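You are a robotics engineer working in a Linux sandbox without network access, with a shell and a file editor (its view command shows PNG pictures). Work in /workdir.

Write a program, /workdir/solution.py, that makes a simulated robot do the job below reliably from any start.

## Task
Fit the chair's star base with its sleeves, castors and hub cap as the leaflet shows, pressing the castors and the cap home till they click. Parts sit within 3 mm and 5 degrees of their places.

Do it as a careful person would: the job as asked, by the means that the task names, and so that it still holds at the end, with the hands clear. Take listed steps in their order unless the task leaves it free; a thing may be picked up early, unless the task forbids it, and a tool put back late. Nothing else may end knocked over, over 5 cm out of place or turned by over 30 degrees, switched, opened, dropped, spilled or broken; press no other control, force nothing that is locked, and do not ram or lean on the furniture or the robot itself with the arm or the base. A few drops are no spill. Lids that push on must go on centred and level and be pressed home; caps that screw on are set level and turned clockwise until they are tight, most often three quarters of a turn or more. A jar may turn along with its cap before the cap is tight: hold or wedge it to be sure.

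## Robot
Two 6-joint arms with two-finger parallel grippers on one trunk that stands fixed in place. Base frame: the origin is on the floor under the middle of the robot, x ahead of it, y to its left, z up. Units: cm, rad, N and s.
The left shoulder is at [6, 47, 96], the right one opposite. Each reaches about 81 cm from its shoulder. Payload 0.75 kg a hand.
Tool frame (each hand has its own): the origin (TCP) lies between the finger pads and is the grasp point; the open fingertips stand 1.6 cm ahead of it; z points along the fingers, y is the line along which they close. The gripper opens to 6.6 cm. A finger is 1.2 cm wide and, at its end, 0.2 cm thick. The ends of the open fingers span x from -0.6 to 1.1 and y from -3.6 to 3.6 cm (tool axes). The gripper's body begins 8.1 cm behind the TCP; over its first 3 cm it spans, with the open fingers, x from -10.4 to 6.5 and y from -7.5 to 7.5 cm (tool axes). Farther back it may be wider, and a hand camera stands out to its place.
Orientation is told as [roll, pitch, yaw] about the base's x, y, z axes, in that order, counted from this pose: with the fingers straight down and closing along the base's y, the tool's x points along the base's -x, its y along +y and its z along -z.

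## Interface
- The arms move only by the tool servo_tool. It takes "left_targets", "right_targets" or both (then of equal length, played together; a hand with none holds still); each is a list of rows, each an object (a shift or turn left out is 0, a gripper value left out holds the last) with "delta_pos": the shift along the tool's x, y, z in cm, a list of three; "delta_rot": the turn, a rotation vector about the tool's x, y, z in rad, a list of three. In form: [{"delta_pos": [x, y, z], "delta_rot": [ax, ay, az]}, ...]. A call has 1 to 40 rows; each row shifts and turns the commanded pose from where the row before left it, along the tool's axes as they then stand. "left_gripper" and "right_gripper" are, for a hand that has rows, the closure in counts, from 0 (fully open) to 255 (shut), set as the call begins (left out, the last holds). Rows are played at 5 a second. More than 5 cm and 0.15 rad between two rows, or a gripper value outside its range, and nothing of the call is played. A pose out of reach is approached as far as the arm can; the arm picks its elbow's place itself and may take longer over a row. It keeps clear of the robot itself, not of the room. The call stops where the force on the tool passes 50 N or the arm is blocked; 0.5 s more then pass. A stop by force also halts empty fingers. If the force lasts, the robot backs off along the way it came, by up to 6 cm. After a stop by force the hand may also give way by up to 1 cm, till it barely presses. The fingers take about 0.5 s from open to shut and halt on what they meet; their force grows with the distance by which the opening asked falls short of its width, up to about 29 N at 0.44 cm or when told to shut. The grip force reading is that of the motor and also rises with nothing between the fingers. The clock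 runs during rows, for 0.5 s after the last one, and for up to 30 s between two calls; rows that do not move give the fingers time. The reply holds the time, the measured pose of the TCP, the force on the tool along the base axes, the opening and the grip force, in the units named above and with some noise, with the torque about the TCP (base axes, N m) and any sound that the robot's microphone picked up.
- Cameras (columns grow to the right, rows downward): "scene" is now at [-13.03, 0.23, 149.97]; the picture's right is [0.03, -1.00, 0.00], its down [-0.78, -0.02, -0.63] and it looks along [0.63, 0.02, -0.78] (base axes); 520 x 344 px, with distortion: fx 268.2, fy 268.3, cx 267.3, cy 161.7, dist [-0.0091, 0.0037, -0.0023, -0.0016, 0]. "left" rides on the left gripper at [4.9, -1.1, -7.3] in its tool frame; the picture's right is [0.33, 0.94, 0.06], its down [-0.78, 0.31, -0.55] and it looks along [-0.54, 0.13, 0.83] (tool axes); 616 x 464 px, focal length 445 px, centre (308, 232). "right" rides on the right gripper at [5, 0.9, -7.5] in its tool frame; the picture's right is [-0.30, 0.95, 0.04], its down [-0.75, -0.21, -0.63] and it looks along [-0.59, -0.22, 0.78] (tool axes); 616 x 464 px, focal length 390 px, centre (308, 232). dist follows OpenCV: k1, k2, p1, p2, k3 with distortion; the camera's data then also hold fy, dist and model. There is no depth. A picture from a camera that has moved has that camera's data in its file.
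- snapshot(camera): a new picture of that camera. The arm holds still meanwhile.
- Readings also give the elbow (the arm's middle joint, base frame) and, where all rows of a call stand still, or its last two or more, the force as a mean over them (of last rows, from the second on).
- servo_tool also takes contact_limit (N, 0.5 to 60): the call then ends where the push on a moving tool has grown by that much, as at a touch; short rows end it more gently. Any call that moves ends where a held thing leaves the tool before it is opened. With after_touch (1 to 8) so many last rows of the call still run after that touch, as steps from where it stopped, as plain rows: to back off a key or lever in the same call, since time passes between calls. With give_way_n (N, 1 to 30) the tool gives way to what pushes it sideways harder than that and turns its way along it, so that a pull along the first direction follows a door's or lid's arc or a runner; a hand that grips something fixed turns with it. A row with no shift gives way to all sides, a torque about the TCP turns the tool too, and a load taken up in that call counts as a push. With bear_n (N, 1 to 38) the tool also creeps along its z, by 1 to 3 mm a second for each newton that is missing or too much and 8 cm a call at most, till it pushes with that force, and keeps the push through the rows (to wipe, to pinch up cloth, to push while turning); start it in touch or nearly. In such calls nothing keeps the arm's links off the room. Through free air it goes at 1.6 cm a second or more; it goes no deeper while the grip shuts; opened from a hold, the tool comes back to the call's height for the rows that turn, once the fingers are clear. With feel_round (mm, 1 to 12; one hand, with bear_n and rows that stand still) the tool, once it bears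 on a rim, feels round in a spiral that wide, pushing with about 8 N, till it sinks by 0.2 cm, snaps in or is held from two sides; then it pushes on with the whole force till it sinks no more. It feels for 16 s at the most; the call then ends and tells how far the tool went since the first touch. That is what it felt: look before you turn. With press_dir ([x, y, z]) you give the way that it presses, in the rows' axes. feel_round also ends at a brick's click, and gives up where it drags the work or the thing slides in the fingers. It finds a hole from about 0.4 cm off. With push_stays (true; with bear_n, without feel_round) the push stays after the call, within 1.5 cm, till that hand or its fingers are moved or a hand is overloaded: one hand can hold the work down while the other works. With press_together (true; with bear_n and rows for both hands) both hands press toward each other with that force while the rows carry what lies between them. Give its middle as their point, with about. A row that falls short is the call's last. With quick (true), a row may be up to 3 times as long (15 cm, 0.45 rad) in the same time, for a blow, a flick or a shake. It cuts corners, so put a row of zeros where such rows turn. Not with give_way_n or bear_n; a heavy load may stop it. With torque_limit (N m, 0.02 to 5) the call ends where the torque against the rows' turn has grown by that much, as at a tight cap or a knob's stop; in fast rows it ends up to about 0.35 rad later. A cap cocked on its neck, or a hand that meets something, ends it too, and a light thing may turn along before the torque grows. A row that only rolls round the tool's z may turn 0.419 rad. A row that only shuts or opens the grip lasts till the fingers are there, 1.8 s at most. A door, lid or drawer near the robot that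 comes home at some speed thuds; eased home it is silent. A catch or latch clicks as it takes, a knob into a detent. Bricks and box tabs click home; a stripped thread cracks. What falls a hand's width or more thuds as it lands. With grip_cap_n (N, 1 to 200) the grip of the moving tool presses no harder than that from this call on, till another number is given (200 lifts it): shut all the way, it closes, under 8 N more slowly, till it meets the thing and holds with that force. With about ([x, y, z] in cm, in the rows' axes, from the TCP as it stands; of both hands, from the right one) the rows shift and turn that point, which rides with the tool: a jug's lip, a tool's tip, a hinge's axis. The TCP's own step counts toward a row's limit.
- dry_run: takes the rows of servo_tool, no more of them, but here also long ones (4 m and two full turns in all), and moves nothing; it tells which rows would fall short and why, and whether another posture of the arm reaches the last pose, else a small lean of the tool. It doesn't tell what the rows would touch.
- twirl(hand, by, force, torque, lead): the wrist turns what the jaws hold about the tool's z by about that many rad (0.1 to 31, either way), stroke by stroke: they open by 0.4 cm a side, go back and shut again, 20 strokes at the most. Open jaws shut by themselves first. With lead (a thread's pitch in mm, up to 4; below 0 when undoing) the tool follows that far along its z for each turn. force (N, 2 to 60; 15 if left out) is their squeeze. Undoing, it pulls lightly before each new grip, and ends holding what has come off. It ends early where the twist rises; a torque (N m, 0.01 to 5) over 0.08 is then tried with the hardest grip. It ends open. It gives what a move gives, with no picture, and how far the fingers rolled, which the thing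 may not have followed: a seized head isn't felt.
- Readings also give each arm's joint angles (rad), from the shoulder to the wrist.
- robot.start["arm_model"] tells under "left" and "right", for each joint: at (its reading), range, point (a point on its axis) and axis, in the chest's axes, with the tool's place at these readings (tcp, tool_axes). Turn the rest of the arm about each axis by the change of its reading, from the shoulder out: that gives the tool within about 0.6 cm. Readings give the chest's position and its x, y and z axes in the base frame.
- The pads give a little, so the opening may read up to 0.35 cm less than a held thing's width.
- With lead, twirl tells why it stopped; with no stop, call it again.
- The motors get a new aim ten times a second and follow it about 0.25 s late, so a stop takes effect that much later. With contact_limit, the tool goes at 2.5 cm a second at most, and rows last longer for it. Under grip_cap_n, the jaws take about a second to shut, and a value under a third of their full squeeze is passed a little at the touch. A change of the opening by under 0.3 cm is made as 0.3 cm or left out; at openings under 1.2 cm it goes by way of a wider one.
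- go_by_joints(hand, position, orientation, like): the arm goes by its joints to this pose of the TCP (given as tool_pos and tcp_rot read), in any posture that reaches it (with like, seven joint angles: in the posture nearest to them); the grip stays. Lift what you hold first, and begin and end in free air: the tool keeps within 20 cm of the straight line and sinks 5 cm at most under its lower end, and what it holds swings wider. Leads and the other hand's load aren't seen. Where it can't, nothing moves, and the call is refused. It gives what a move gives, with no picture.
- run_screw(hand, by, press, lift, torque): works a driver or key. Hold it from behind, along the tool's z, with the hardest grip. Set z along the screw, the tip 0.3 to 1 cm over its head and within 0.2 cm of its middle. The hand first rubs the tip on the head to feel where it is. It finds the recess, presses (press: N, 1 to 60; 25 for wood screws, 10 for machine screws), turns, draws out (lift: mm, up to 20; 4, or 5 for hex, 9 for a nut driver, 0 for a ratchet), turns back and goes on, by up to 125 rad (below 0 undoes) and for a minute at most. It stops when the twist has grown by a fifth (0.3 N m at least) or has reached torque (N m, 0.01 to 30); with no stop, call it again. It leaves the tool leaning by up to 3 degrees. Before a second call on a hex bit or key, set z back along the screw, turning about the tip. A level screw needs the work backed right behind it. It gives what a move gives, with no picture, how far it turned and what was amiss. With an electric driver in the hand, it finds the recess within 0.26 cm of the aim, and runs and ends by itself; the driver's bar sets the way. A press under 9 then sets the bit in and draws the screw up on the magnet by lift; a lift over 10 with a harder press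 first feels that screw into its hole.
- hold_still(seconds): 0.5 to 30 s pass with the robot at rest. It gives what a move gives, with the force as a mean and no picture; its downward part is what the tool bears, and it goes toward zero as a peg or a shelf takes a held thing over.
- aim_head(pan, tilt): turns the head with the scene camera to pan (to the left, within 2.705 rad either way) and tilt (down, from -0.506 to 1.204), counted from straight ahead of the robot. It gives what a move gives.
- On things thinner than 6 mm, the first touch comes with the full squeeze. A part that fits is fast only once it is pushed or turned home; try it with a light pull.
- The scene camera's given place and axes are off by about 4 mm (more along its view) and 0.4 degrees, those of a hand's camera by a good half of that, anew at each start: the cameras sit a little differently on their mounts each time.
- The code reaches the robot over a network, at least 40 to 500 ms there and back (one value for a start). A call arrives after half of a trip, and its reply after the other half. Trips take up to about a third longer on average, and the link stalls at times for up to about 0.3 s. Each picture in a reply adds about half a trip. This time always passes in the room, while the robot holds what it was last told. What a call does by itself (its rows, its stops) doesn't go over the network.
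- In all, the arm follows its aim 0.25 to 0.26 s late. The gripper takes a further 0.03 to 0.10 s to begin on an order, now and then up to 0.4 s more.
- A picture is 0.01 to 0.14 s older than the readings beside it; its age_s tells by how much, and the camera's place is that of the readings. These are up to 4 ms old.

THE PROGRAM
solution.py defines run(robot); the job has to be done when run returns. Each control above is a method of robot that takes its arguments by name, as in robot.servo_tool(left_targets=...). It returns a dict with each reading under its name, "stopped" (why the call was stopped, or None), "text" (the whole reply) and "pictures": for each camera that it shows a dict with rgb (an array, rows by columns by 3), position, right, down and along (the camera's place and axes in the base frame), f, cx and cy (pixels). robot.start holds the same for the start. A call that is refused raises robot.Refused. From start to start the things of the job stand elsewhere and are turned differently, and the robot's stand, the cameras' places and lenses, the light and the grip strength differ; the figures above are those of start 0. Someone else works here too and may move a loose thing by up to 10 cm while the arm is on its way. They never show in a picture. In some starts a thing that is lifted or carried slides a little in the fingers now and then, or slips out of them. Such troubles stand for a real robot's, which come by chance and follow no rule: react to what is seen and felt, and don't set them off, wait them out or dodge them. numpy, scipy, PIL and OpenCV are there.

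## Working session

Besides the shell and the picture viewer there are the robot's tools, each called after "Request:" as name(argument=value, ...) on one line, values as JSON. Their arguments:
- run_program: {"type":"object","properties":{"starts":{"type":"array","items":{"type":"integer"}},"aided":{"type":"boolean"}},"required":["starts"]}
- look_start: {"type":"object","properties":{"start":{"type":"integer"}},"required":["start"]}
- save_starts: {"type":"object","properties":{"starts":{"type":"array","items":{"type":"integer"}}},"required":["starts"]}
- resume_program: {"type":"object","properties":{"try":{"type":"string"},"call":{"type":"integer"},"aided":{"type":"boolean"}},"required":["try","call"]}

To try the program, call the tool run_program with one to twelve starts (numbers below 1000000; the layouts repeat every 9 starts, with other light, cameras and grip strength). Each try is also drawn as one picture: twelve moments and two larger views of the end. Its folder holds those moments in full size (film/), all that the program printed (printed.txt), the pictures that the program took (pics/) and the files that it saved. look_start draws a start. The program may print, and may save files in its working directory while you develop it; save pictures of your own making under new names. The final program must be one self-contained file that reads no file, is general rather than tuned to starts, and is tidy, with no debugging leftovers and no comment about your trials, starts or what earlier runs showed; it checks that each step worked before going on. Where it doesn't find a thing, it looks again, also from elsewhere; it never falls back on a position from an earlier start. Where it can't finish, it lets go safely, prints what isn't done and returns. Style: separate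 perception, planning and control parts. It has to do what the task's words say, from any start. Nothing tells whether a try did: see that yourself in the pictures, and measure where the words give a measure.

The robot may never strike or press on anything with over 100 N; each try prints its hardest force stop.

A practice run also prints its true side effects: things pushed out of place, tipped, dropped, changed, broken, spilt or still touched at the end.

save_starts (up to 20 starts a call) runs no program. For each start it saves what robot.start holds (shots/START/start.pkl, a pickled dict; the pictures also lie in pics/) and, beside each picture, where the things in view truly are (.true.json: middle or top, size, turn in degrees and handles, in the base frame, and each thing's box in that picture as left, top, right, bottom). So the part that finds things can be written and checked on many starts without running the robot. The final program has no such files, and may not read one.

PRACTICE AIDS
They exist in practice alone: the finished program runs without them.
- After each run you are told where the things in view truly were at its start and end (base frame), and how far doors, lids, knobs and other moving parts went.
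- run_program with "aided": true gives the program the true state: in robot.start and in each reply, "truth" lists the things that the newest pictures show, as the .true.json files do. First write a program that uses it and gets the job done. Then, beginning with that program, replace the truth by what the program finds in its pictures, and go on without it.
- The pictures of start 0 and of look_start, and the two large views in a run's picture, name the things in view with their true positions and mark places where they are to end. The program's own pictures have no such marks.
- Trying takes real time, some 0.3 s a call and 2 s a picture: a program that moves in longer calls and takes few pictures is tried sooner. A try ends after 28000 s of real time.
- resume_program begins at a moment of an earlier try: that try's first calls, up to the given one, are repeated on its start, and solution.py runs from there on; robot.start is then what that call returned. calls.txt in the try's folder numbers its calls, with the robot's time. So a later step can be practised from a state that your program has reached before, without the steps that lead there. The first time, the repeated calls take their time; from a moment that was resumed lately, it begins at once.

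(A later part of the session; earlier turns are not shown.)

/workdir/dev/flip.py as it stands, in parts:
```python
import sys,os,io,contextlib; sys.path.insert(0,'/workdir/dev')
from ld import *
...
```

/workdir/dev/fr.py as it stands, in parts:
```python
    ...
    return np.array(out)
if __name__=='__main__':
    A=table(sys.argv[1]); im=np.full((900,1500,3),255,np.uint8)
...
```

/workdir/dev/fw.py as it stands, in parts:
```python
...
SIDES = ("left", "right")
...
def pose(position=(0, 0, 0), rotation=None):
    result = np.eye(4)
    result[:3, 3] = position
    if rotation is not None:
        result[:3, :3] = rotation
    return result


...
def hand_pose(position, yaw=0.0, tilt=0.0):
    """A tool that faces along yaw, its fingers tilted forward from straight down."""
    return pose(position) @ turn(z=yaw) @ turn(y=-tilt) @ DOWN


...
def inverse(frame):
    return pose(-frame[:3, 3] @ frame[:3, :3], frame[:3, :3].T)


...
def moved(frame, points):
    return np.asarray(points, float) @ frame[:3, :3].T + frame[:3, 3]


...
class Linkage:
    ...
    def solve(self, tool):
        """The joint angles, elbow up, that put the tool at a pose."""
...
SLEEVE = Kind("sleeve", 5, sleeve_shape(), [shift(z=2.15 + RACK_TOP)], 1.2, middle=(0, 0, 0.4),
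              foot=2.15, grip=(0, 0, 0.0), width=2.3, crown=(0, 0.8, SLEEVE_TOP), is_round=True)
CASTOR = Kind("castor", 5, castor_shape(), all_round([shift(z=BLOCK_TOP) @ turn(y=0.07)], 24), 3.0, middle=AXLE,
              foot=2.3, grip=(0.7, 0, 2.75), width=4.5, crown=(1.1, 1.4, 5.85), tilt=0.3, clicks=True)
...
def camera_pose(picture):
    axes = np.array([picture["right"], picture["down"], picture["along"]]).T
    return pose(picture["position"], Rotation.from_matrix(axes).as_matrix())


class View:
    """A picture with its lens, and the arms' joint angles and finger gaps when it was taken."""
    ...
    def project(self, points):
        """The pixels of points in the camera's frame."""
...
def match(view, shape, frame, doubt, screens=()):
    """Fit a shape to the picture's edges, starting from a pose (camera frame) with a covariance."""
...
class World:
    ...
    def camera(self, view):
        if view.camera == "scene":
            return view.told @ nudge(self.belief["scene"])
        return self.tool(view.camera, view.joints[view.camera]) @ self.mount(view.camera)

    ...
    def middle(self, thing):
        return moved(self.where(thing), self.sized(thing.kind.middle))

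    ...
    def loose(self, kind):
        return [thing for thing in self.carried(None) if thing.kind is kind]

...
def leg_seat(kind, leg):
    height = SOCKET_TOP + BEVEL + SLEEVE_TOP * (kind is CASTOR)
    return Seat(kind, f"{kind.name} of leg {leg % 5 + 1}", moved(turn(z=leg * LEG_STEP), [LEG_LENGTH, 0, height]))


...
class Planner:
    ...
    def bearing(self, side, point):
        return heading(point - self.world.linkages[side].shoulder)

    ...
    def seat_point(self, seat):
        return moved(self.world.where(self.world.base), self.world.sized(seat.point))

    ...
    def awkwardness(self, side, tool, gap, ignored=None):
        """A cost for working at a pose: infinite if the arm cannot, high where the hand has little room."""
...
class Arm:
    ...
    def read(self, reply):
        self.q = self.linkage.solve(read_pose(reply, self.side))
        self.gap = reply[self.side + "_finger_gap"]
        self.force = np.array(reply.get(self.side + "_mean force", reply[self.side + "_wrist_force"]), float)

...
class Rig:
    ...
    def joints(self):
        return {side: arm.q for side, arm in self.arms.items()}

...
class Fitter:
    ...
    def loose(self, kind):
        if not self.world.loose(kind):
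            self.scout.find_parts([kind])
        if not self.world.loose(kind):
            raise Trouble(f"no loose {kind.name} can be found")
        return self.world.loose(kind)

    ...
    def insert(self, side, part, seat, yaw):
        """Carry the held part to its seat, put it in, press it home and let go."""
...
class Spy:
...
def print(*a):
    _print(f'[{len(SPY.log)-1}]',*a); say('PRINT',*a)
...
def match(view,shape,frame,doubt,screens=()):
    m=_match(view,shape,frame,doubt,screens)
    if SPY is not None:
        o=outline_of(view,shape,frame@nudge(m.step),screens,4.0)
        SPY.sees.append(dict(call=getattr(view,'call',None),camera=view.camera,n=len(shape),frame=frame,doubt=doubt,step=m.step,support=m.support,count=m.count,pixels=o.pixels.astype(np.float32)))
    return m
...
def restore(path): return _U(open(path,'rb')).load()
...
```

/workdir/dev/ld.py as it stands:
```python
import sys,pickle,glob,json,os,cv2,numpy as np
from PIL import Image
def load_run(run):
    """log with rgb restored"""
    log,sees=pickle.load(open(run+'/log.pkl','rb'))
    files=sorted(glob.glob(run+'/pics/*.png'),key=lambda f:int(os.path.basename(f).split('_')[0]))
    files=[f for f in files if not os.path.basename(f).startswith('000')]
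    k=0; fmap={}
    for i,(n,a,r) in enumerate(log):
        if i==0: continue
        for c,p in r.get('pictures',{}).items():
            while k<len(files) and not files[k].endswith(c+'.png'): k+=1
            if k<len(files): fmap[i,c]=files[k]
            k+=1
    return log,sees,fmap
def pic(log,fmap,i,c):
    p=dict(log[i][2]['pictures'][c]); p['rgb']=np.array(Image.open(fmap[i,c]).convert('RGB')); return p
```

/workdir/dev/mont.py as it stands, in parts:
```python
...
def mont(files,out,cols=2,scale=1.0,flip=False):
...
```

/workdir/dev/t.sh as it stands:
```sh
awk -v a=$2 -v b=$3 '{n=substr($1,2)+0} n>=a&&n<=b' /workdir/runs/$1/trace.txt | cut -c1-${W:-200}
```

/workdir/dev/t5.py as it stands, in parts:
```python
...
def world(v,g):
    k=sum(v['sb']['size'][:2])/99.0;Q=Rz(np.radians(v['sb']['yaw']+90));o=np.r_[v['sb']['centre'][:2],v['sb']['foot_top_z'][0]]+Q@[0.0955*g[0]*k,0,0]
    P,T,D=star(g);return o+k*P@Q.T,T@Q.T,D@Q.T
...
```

View /workdir/tmp/m1.png

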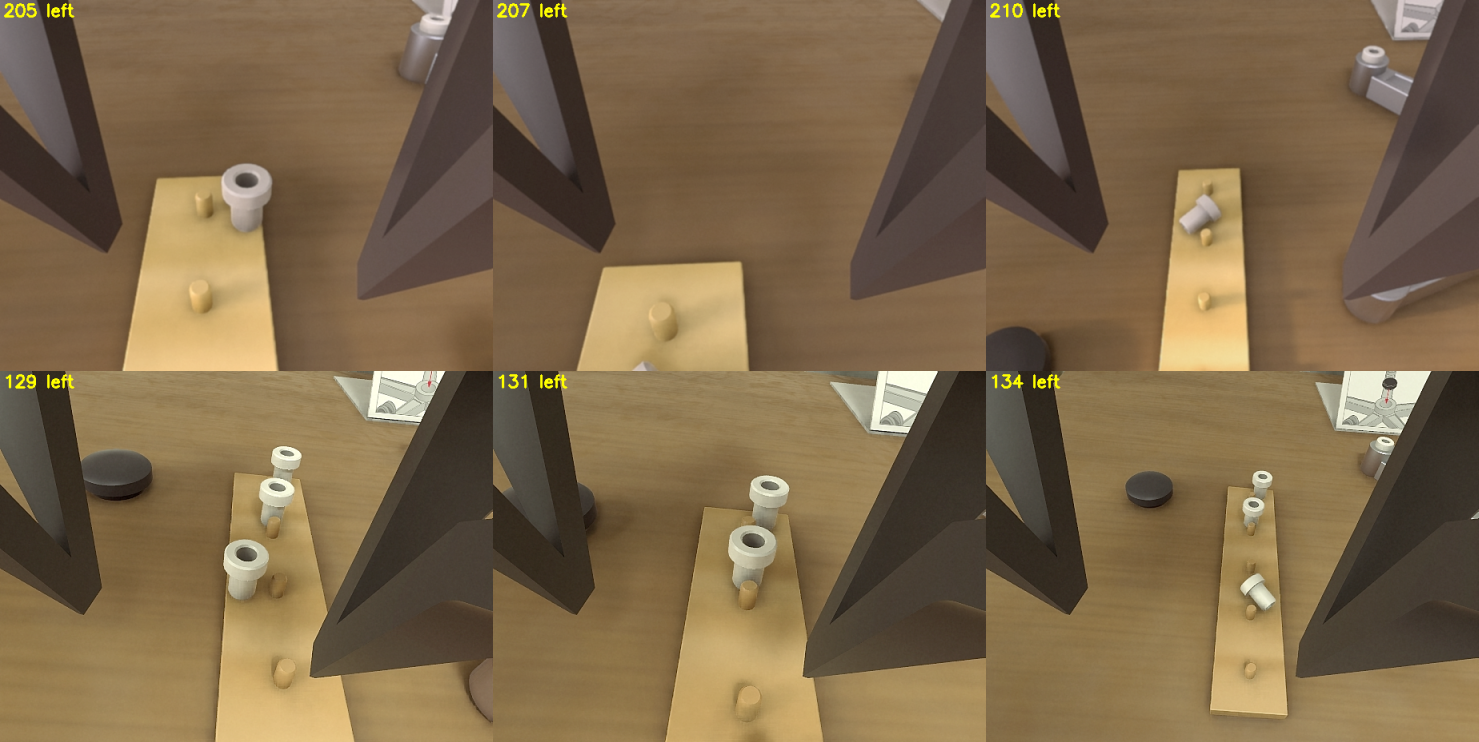

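```bash
cd /workdir && cat > dev/drops.py <<'E'
import sys,re; sys.path.insert(0,'/workdir/dev')
from ld import *
def drops():
    out=[]
    for run in sorted(glob.glob('/workdir/runs/019_start*')):
        for l in open(run+'/trace.txt'):
            m=re.match(r'\[(\d+) \d+s\] DROP (\w+)',l)
            if m:
                c=int(m[1]); cks=sorted(int(re.findall(r'ck_(\d+)',f)[0]) for f in glob.glob(run+'/ck_*.pkl'))
                out.append((run,m[2],[k for k in cks if k>c][:3]))
    return out
if __name__=='__main__':
    from mont import mont
    ims=[]; L={}
    for run,kind,cs in drops():
        if kind!=sys.argv[1]: continue
        if run not in L: L[run]=load_run(run)
        log,sees,fmap=L[run]; f=[f for (j,c),f in fmap.items() if j==cs[0]][0]
        im=cv2.imread(f)[::-1,::-1][:,90:530].copy(); cv2.putText(im,f'{run[-1]} {cs[0]}',(4,28),0,1,(0,255,255),2); ims.append(im)
    mont(ims,'/workdir/tmp/m1.png',6,0.62)
    print(log[cs[0]][2]['truth'][:2])
E
python3 dev/drops.py castor
```

```text
[{'name': 'star base', 'centre': [53.4, 12.5, 75.9], 'size': [49.8, 47.6, 5.1], 'yaw': -92.0, 'tilt': 0, 'foot_top_z': [73.3, 78.4]}, {'name': 'castor sleeve', 'centre': [33.8, 39.2, 74.8], 'size': [2.4, 2.3, 3.1], 'yaw': -84.0, 'tilt': 0, 'foot_top_z': [73.3, 76.4]}]
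```

View /workdir/tmp/m1.png

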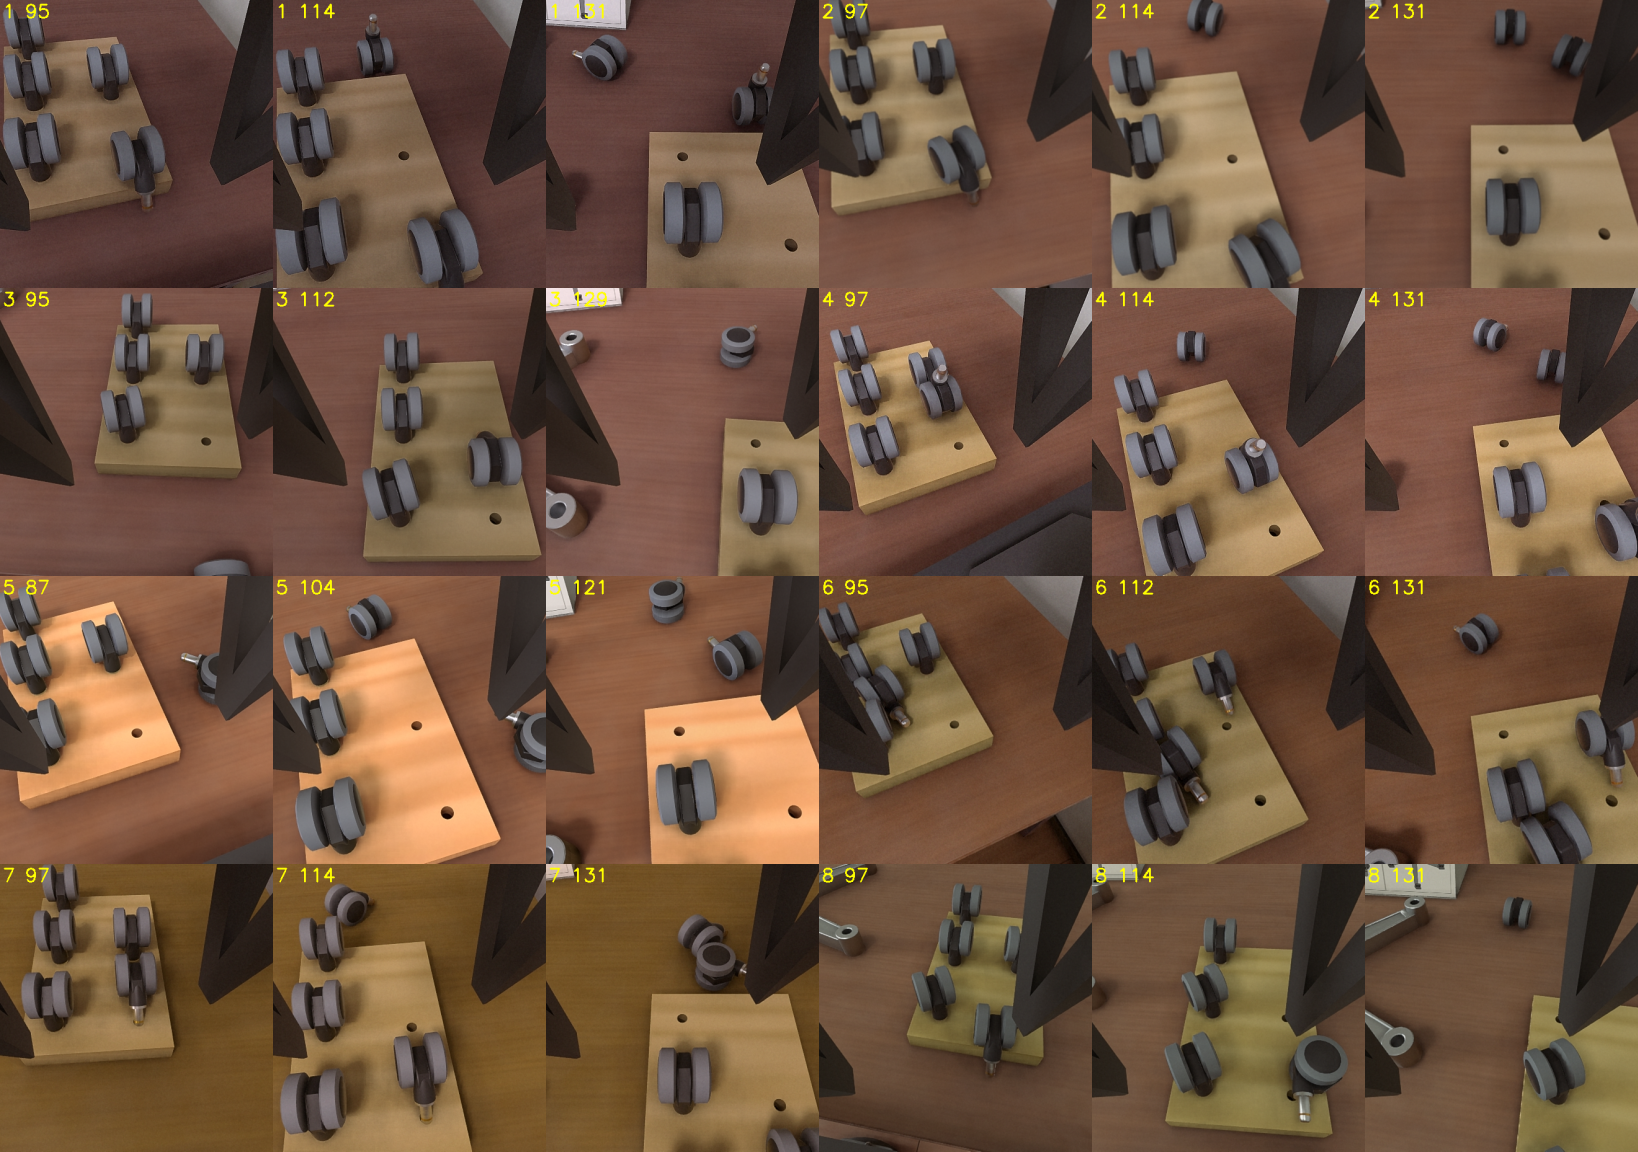

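```bash
cd /workdir && cat > dev/ck.py <<'E'
"""load a checkpoint offline with the views of a run"""
import sys; sys.path.insert(0,'/workdir/dev')
from ld import *
import fw
from fw import *
_L={}
class Null:
    def __init__(s,log): s.start=log[0][2]
    class Refused(Exception): pass
def getrun(run):
    run=run if run.startswith('/') else '/workdir/runs/'+run
    if run not in _L: _L[run]=load_run(run)
    return run,_L[run]
def load(run,call):
    run,(log,sees,fmap)=getrun(run)
    fw.SPY=fw.Spy(Null(log)); os.makedirs('/workdir/tmp/replay',exist_ok=True); os.chdir('/workdir/tmp/replay')
    f,a=fw.restore(f'{run}/ck_{call}.pkl'); return f,a
def view_of(f,run,call):
    run,(log,sees,fmap)=getrun(run)
    cam=list(log[call][2]['pictures'])[0]; p=pic(log,fmap,call,cam)
    k=call
    while 'left_tool_pos' not in log[k][2]: k-=1
    for arm in f.rig.arms.values(): arm.read(log[k][2])
    if cam in SIDES:
        arm=f.rig.arms[cam]; arm.q=arm.linkage.solve(camera_pose(p)@inverse(f.world.mounts[cam]))
    v=View(cam,p,f.rig.joints(),{s:a.gap for s,a in f.rig.arms.items()}); v.raw=p['rgb']; v.truth=log[call][2].get('truth'); return v
def ortho(w,v,z,x0,x1,y0,y1,ppc=20):
    xs=x1-np.arange(int((x1-x0)*ppc))/ppc; ys=y1-np.arange(int((y1-y0)*ppc))/ppc
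    P=np.dstack([*np.meshgrid(xs,ys,indexing='ij'),np.full((len(xs),len(ys)),w.table+z)])
    return cv2.remap(v.raw,v.project(moved(inverse(w.camera(v)),P)).astype(np.float32),None,cv2.INTER_CUBIC)[...,::-1].copy()
E
cat > tmp/a.py <<'E'
import sys; sys.path.insert(0,'/workdir/dev')
from ck import *
from drops import drops
ims=[]
for run,kind,cs in drops():
    if kind!='sleeve' or cs[0]<55 or cs[0]>72: continue
    f,a=load(run,cs[0]); w=f.world; v=view_of(f,run,cs[0]); pl=a[2]
    c=np.mean(w.holders[0].corners,0)
    im=ortho(w,v,1.18*w.size,c[0]-20,c[0]+20,c[1]-5,c[1]+5); cv2.putText(im,'%s %.3f'%(run[-1],w.size),(4,20),0,.7,(0,255,255),2); ims.append(im)
cv2.imwrite('/workdir/tmp/m1.png',np.hstack([i[:798,:198] for i in ims]))
E
python3 tmp/a.py
```

```text
(no output)
```

View /workdir/tmp/m1.png

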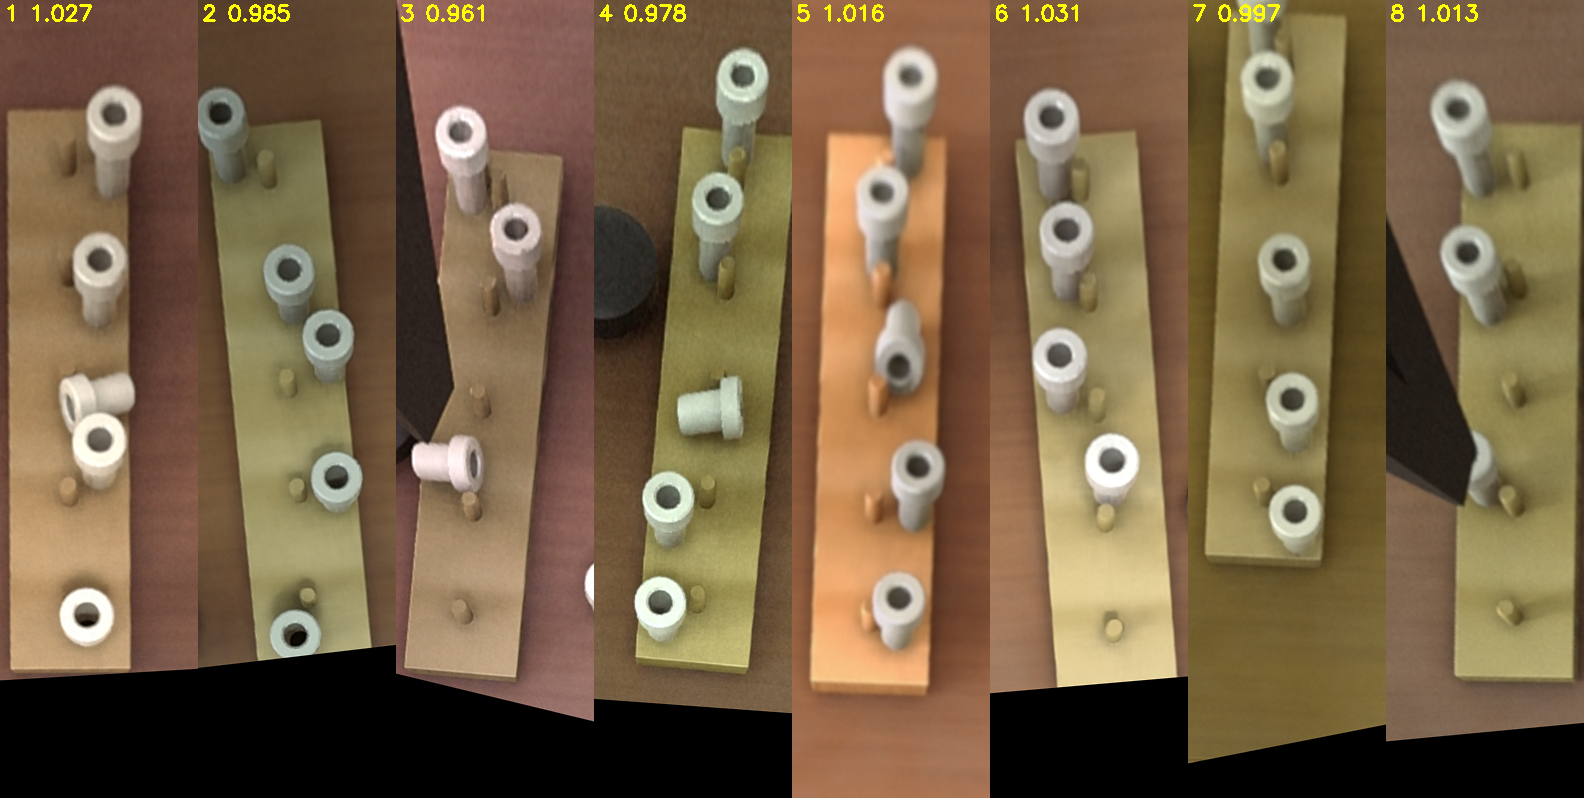

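```bash
cd /workdir && cat > tmp/a.py <<'E'
import sys; sys.path.insert(0,'/workdir/dev')
from ck import *
from drops import drops
ims=[]; done=set()
for run,kind,cs in drops():
    if kind!='castor' or run in done: continue
    done.add(run)
    f,a=load(run,cs[0]); w=f.world; v=view_of(f,run,cs[0]); pl=a[2]
    c=np.mean([w.middle(t) for t in w.loose(CASTOR)],0)-[5,2.5,0]
    im=ortho(w,v,3.0*w.size,c[0]-18,c[0]+18,c[1]-12,c[1]+12,16); cv2.putText(im,'%s %.3f'%(run[-1],w.size),(4,20),0,.7,(0,255,255),2); ims.append(im[:574,:382])
cv2.imwrite('/workdir/tmp/m1.png',np.vstack([np.hstack(ims[:4]),np.hstack(ims[4:])]))
E
python3 tmp/a.py
```

```text
(no output)
```

View /workdir/tmp/m1.png

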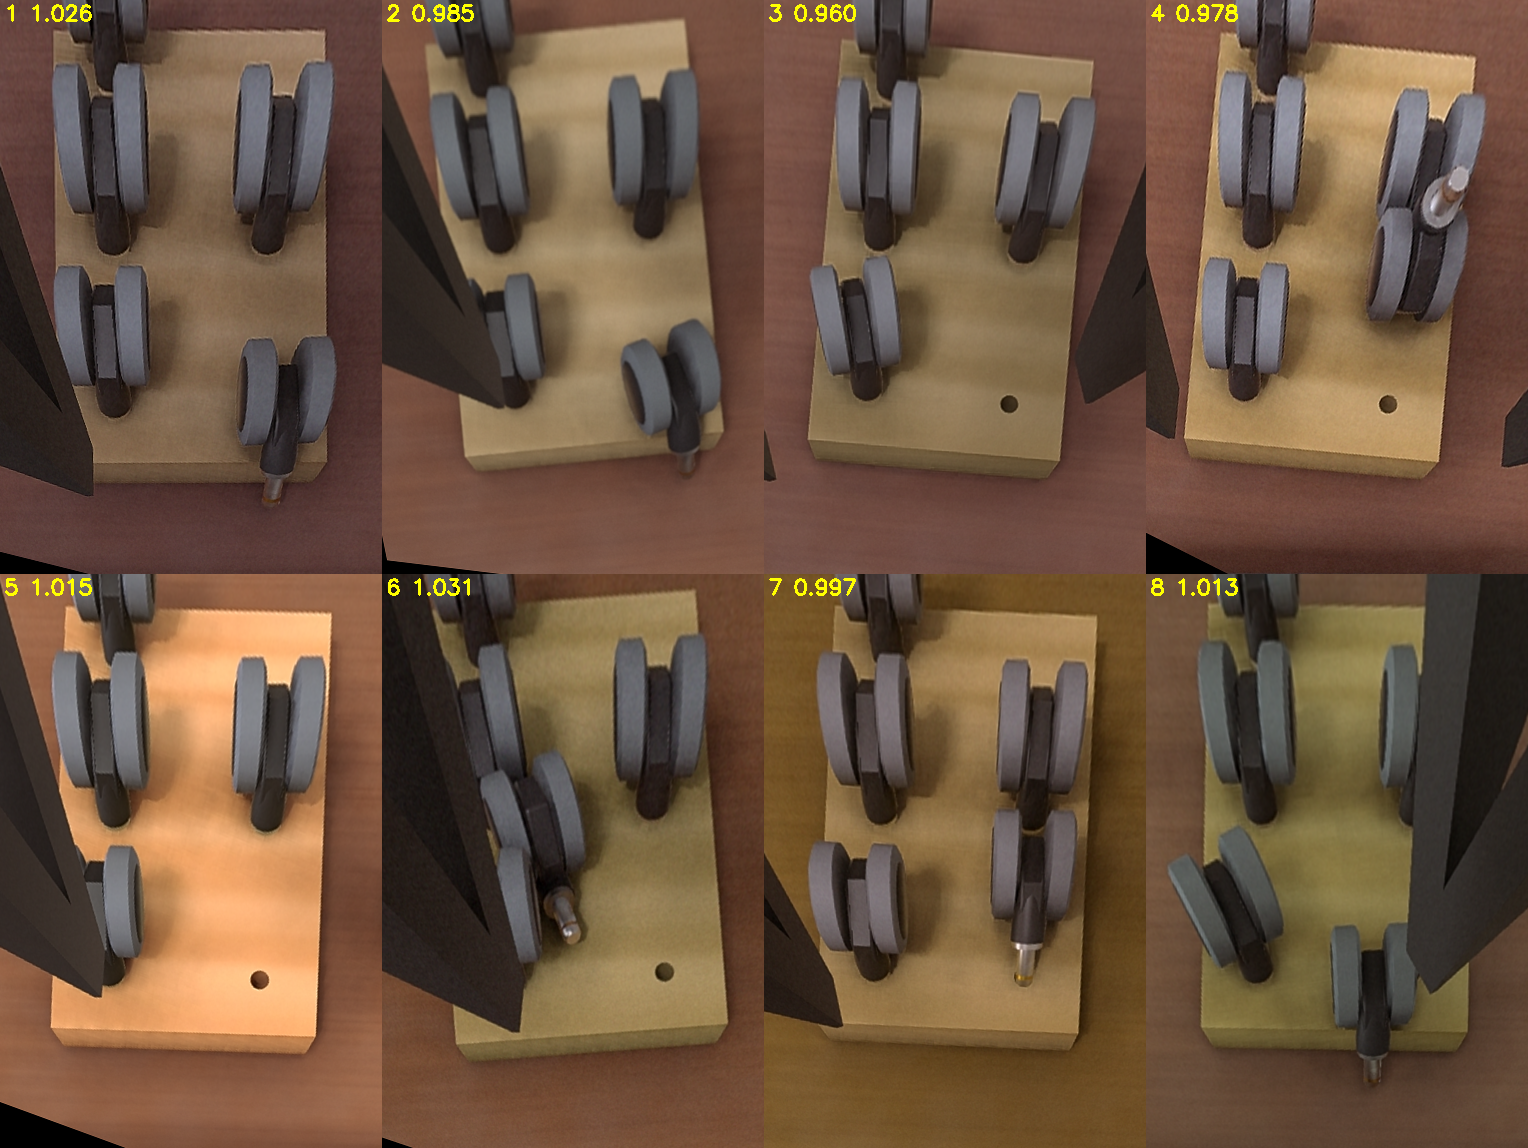

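```bash
cd /workdir && cp -r src tmp/src_v020 && cat > tmp/a.py <<'E'
import sys; sys.path.insert(0,'/workdir/dev')
from ck import *
import time
for run in sorted(glob.glob('/workdir/runs/020*')):
    m=np.load(run+'/moves.npy'); q=m[:,-6:]; i=q[:,4].argmin()
    log,_=pickle.load(open(run+'/log.pkl','rb'))
    J=np.array([r[s+'_joint angles'] for _,_,r in log if 'left_joint angles' in r for s in SIDES])
    fw._print(run[-8:],'min q4 %.2f call %d'%(q[i,4],m[i,0]),'max|q3| %.2f'%np.abs(q[:,3]).max(),'max|q5| %.2f'%np.abs(q[:,5]).max(),'read',J.min(0),J.max(0))
f,a=load('019_start1',44); w,p=f.world,f.planner
fw._print(w.linkages['left'].limits, w.linkages['left'].hand)
PAD=np.array([.5,0,1.15]); t=time.time()
seat=p.seat_point(leg_seat(SLEEVE,-1)); front=p.seat_point(leg_seat(SLEEVE,0)); fw._print(seat,front)
w.things=[w.base]; w.holders=[]
for pt in (seat,front):
  for t2 in (-0.9,-0.8,-.7,-.6,-.5,.5,.7,.8,.9,1.0,1.1):
    fw._print('%.1f'%t2,' '.join('%4.1f'%p.awkwardness('left',hand_pose(pt+[0,0,1.1],p.bearing('left',pt)+y,t2)@pose(-PAD),4.3) for y in np.arange(-9,9)*.35))
for x in (32,45,58,66):
  pt=np.array([x,42,w.table+2.3]); fw._print('x',x)
  for t1 in (-.75,-.6,-.45,-.3,0,.5,.7,.85):
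    fw._print('%5.2f'%t1,' '.join('%4.1f'%p.awkwardness('left',hand_pose(pt,p.bearing('left',pt)+y,t1)@pose(-PAD),4.3,w.base) for y in np.arange(-9,9)*.35))
fw._print(time.time()-t)
E
python3 tmp/a.py
```

```text
start118 min q4 0.14 call 260 max|q3| 0.89 max|q5| 1.35 read [-0.53 -0.47  0.    0.73 -0.17  0.14 -1.04] [1.26 0.9  0.   2.65 0.87 1.61 1.35]
start119 min q4 0.28 call 388 max|q3| 0.52 max|q5| 1.51 read [-0.48 -0.45  0.    0.78 -0.32  0.27 -1.39] [1.29 0.94 0.   2.67 0.54 1.71 1.51]
start120 min q4 0.43 call 210 max|q3| 0.59 max|q5| 2.10 read [-0.24 -0.46  0.    0.79 -0.41  0.43 -2.1 ] [1.24 0.96 0.   2.56 0.59 1.72 1.41]
start121 min q4 0.33 call 219 max|q3| 0.45 max|q5| 1.99 read [-0.17 -0.45  0.    0.83 -0.32  0.33 -1.99] [1.31 1.02 0.   2.72 0.45 1.71 1.5 ]
start122 min q4 0.44 call 52 max|q3| 0.25 max|q5| 1.39 read [-0.5  -0.52  0.    0.86 -0.25  0.44 -1.  ] [1.37 0.88 0.   2.59 0.12 1.6  1.39]
start123 min q4 0.21 call 378 max|q3| 0.52 max|q5| 1.45 read [-0.09 -0.45  0.    0.79 -0.39  0.21 -1.33] [1.35 0.98 0.   2.48 0.52 1.74 1.45]
_start28 min q4 0.33 call 201 max|q3| 0.56 max|q5| 2.32 read [ 0.05 -0.45  0.    0.83 -0.48  0.33 -1.33] [1.35 0.93 0.   2.66 0.57 1.73 2.32]
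0_start9 min q4 0.42 call 382 max|q3| 0.67 max|q5| 2.29 read [-0.87 -0.47  0.    0.74 -0.67  0.42 -2.29] [1.29 1.11 0.   2.33 0.62 1.8  1.52]
[[-3.05  3.05]
 [-1.82  1.22]
 [ 0.03  3.11]
 [-3.05  3.05]
 [-1.83  2.2 ]
 [-3.05  3.05]] 19.97159482865602
[47.34 24.02 77.81] [30.72  0.3  77.81]
-0.9  inf  0.3  0.2  0.2  0.2  0.2  inf  inf  inf  inf  inf  inf  inf  0.2  0.2  0.2  0.2  0.3
-0.8  inf  0.3  0.2  0.2  0.2  0.2  0.2  inf  inf  inf  inf  inf  0.2  0.2  0.2  0.2  0.2  0.3
-0.7  inf  0.3  0.2  0.2  0.2  0.2  0.1  inf  inf  inf  inf  inf  0.1  0.2  0.2  0.2  0.2  0.3
-0.6  inf  0.3  0.2  0.2  0.2  0.1  0.1  0.2  inf  inf  inf  0.2  0.1  0.1  0.2  0.2  0.2  0.3
-0.5  inf  0.3  0.2  0.2  0.2  0.1  0.1  0.1  0.1  0.1  0.1  0.1  0.1  0.1  0.2  0.2  0.2  0.3
0.5  inf  0.3  0.3  0.3  0.3  0.3  0.2  0.2  0.2  inf  0.2  0.2  0.2  0.3  0.3  0.3  0.3  0.3
0.7  inf  inf  inf  0.3  0.3  0.3  0.3  0.3  0.4  inf  0.4  0.3  0.3  0.3  0.3  0.3  inf  inf
0.8  inf  inf  inf  0.3  0.3  0.3  0.3  0.4  0.5  inf  0.5  0.4  0.3  0.3  0.3  0.3  inf  inf
0.9  inf  inf  inf  inf  0.3  0.3  0.4  0.4  0.5  inf  0.5  0.4  0.4  0.3  0.3  inf  inf  inf
1.0  inf  inf  inf  inf  0.3  0.3  0.4  0.4  0.5  inf  0.5  0.4  0.4  0.3  0.3  inf  inf  inf
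1.1  inf  inf  inf  inf  0.3  0.3  0.4  0.5  inf  inf  inf  0.5  0.4  0.3  0.3  inf  inf  inf
-0.9  inf 12.6 13.4 12.2 13.0  inf  inf  inf  inf  inf  inf  inf  inf  inf  0.5  0.2  0.2  1.4
-0.8  inf 12.9 13.2 10.8 13.1  inf  inf  inf  inf  inf  inf  inf  inf  inf  0.2  0.2  0.2  1.4
-0.7  inf 10.4 10.3 10.3 10.3 10.3  inf  inf  inf  inf  inf  inf  inf  0.2  0.2  0.2  0.2  1.4
-0.6  inf  7.5  7.5  7.4  7.4  7.4  inf  inf  inf  inf  inf  inf  inf  0.2  0.2  0.2  0.2  1.3
-0.5  inf  4.7  4.6  4.6  4.6  4.6  inf  inf  inf  inf  inf  inf  inf  0.2  0.2  0.2  0.2  0.7
0.5  inf  inf  inf  inf  0.3  0.2  0.2  0.2  0.1  0.0  0.1  0.6  0.2  0.6  0.3  inf  inf  inf
0.7  inf  inf  inf  inf  0.3  0.3  0.3  0.3  0.3  inf  4.1  4.1  3.4  4.0  4.1  inf  inf  inf
0.8  inf  inf  inf  inf  inf  0.3  0.3  0.3  0.4  inf  6.3  6.2  4.0  6.2  inf  inf  inf  inf
0.9  inf  inf  inf  inf  inf  0.3  0.3  0.4  0.5  inf  8.4  7.9  4.7  7.4  inf  inf  inf  inf
1.0  inf  inf  inf  inf  inf  0.3  0.4  0.4  0.6  inf  8.5  8.0  7.4  7.5  inf  inf  inf  inf
1.1  inf  inf  inf  inf  inf  0.3  0.4  0.4  0.7  inf 10.3 10.2  9.7 10.1  inf  inf  inf  inf
x 32
-0.75  inf 13.6 13.5 12.0  4.9  0.1  0.1  0.1  0.0  0.0  0.0  0.1  0.1  0.1  0.1  4.2 11.5 13.6
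-0.60  inf  9.6 11.4  9.2  4.6  0.1  0.1  0.1  0.0  0.0  0.0  0.1  0.1  0.1  0.1  3.9  8.9 11.4
-0.45  inf  8.9  9.4  8.7  4.0  0.1  0.1  0.1  0.0  0.0  0.0  0.1  0.1  0.1  0.1  3.4  8.4  9.5
-0.30  inf  inf  5.4  5.4  2.6  0.1  0.1  0.1  0.0  0.0  0.0  0.1  0.1  0.1  0.2  2.1  5.4  inf
 0.00  inf  0.3  0.2  0.2  0.2  0.1  0.1  0.1  0.0  0.0  0.0  0.1  0.1  0.1  0.2  0.2  0.2  0.3
 0.50  inf  inf  0.3  0.3  0.3  0.3  0.8  3.3  3.9  inf  1.2  3.7  3.4  1.0  0.3  0.3  0.3  inf
 0.70  inf  inf  0.3  0.3  0.3  0.4  1.7  inf  inf  inf  inf  inf  5.8  2.2  0.3  0.3  0.3  inf
 0.85  inf  inf  inf  0.3  0.4  0.4  inf  inf  inf  inf  inf  inf  inf  2.7  0.4  0.3  inf  inf
x 45
-0.75  inf  0.3  0.2  0.2  0.2  0.1  0.1  0.1  0.0  0.0  0.0  0.1  0.1  0.1  0.2  0.2  0.2  0.3
-0.60  inf  0.3  0.2  0.2  0.2  0.1  0.1  0.1  0.0  0.0  0.0  0.1  0.1  0.1  0.2  0.2  0.2  0.3
-0.45  inf  inf  0.2  0.2  0.2  0.1  0.1  0.1  0.0  0.0  0.0  0.1  0.1  0.1  0.2  0.2  0.2  inf
-0.30  inf  0.3  0.2  0.2  0.2  0.1  0.1  0.1  0.0  0.0  0.0  0.1  0.1  0.1  0.2  0.2  0.2  0.3
 0.00  inf  0.3  0.2  0.2  0.2  0.1  0.1  0.1  0.0  0.0  0.0  0.1  0.1  0.1  0.2  0.2  0.2  0.3
 0.50  inf  inf  0.3  0.3  0.3  0.3  0.3  0.3  inf  inf  inf  0.3  0.3  0.3  0.3  0.3  0.3  inf
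 0.70  inf  inf  0.3  0.3  0.3  0.3  0.4  0.4  0.5  inf  0.5  0.4  0.4  0.3  0.3  0.3  0.3  inf
 0.85  inf  inf  0.3  0.3  0.3  0.3  0.4  0.5  inf  inf  inf  0.5  0.4  0.3  0.3  0.3  0.3  inf
x 58
-0.75  inf  0.3  0.2  0.2  0.2  inf  inf  inf  inf  inf  inf  inf  inf  inf  0.2  0.2  0.2  0.3
-0.60  inf  0.3  0.2  0.2  0.2  0.2  inf  inf  inf  inf  inf  inf  inf  0.2  0.2  0.2  0.2  0.3
-0.45  inf  0.3  0.2  0.2  0.2  0.2  inf  inf  inf  inf  inf  inf  inf  0.2  0.2  0.2  0.2  0.3
-0.30  inf  0.3  0.2  0.2  0.2  0.1  0.1  0.2  inf  inf  inf  0.2  0.1  0.1  0.2  0.2  0.2  0.3
 0.00  inf  0.3  0.2  0.2  0.2  0.1  0.1  0.1  0.0  0.0  0.0  0.1  0.1  0.1  0.2  0.2  0.2  0.3
 0.50  inf  inf  inf  inf  0.3  0.2  0.2  0.2  0.2  inf  0.2  0.2  0.2  0.2  0.3  inf  inf  inf
 0.70  inf  inf  inf  inf  0.3  0.3  0.3  0.3  0.4  inf  0.4  0.3  0.3  0.3  0.3  inf  inf  inf
 0.85  inf  inf  inf  inf  inf  0.3  0.3  0.4  0.5  inf  0.5  0.4  0.3  0.3  inf  inf  inf  inf
x 66
-0.75  inf  0.3  0.3  0.2  inf  inf  inf  inf  inf  inf  inf  inf  inf  inf  inf  0.2  0.3  0.3
-0.60  inf  0.3  0.3  0.2  inf  inf  inf  inf  inf  inf  inf  inf  inf  inf  inf  0.2  0.3  0.3
-0.45  inf  0.3  0.3  0.2  inf  inf  inf  inf  inf  inf  inf  inf  inf  inf  inf  0.2  0.3  0.3
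-0.30  inf  0.3  0.2  0.3  inf  inf  inf  inf  inf  inf  inf  inf  inf  inf  inf  0.3  0.2  0.3
 0.00  inf  inf  inf  inf  inf  inf  inf  inf  inf  inf  inf  inf  inf  inf  inf  inf  inf  inf
 0.50  inf  inf  inf  inf  inf  inf  0.2  0.2  0.1  0.0  0.1  0.2  0.2  inf  inf  inf  inf  inf
 0.70  inf  inf  inf  inf  inf  inf  0.3  0.3  0.2  inf  0.2  0.3  0.3  inf  inf  inf  inf  inf
 0.85  inf  inf  inf  inf  inf  inf  0.3  0.3  0.4  inf  0.4  0.3  0.3  inf  inf  inf  inf  inf
0.24657368659973145
```

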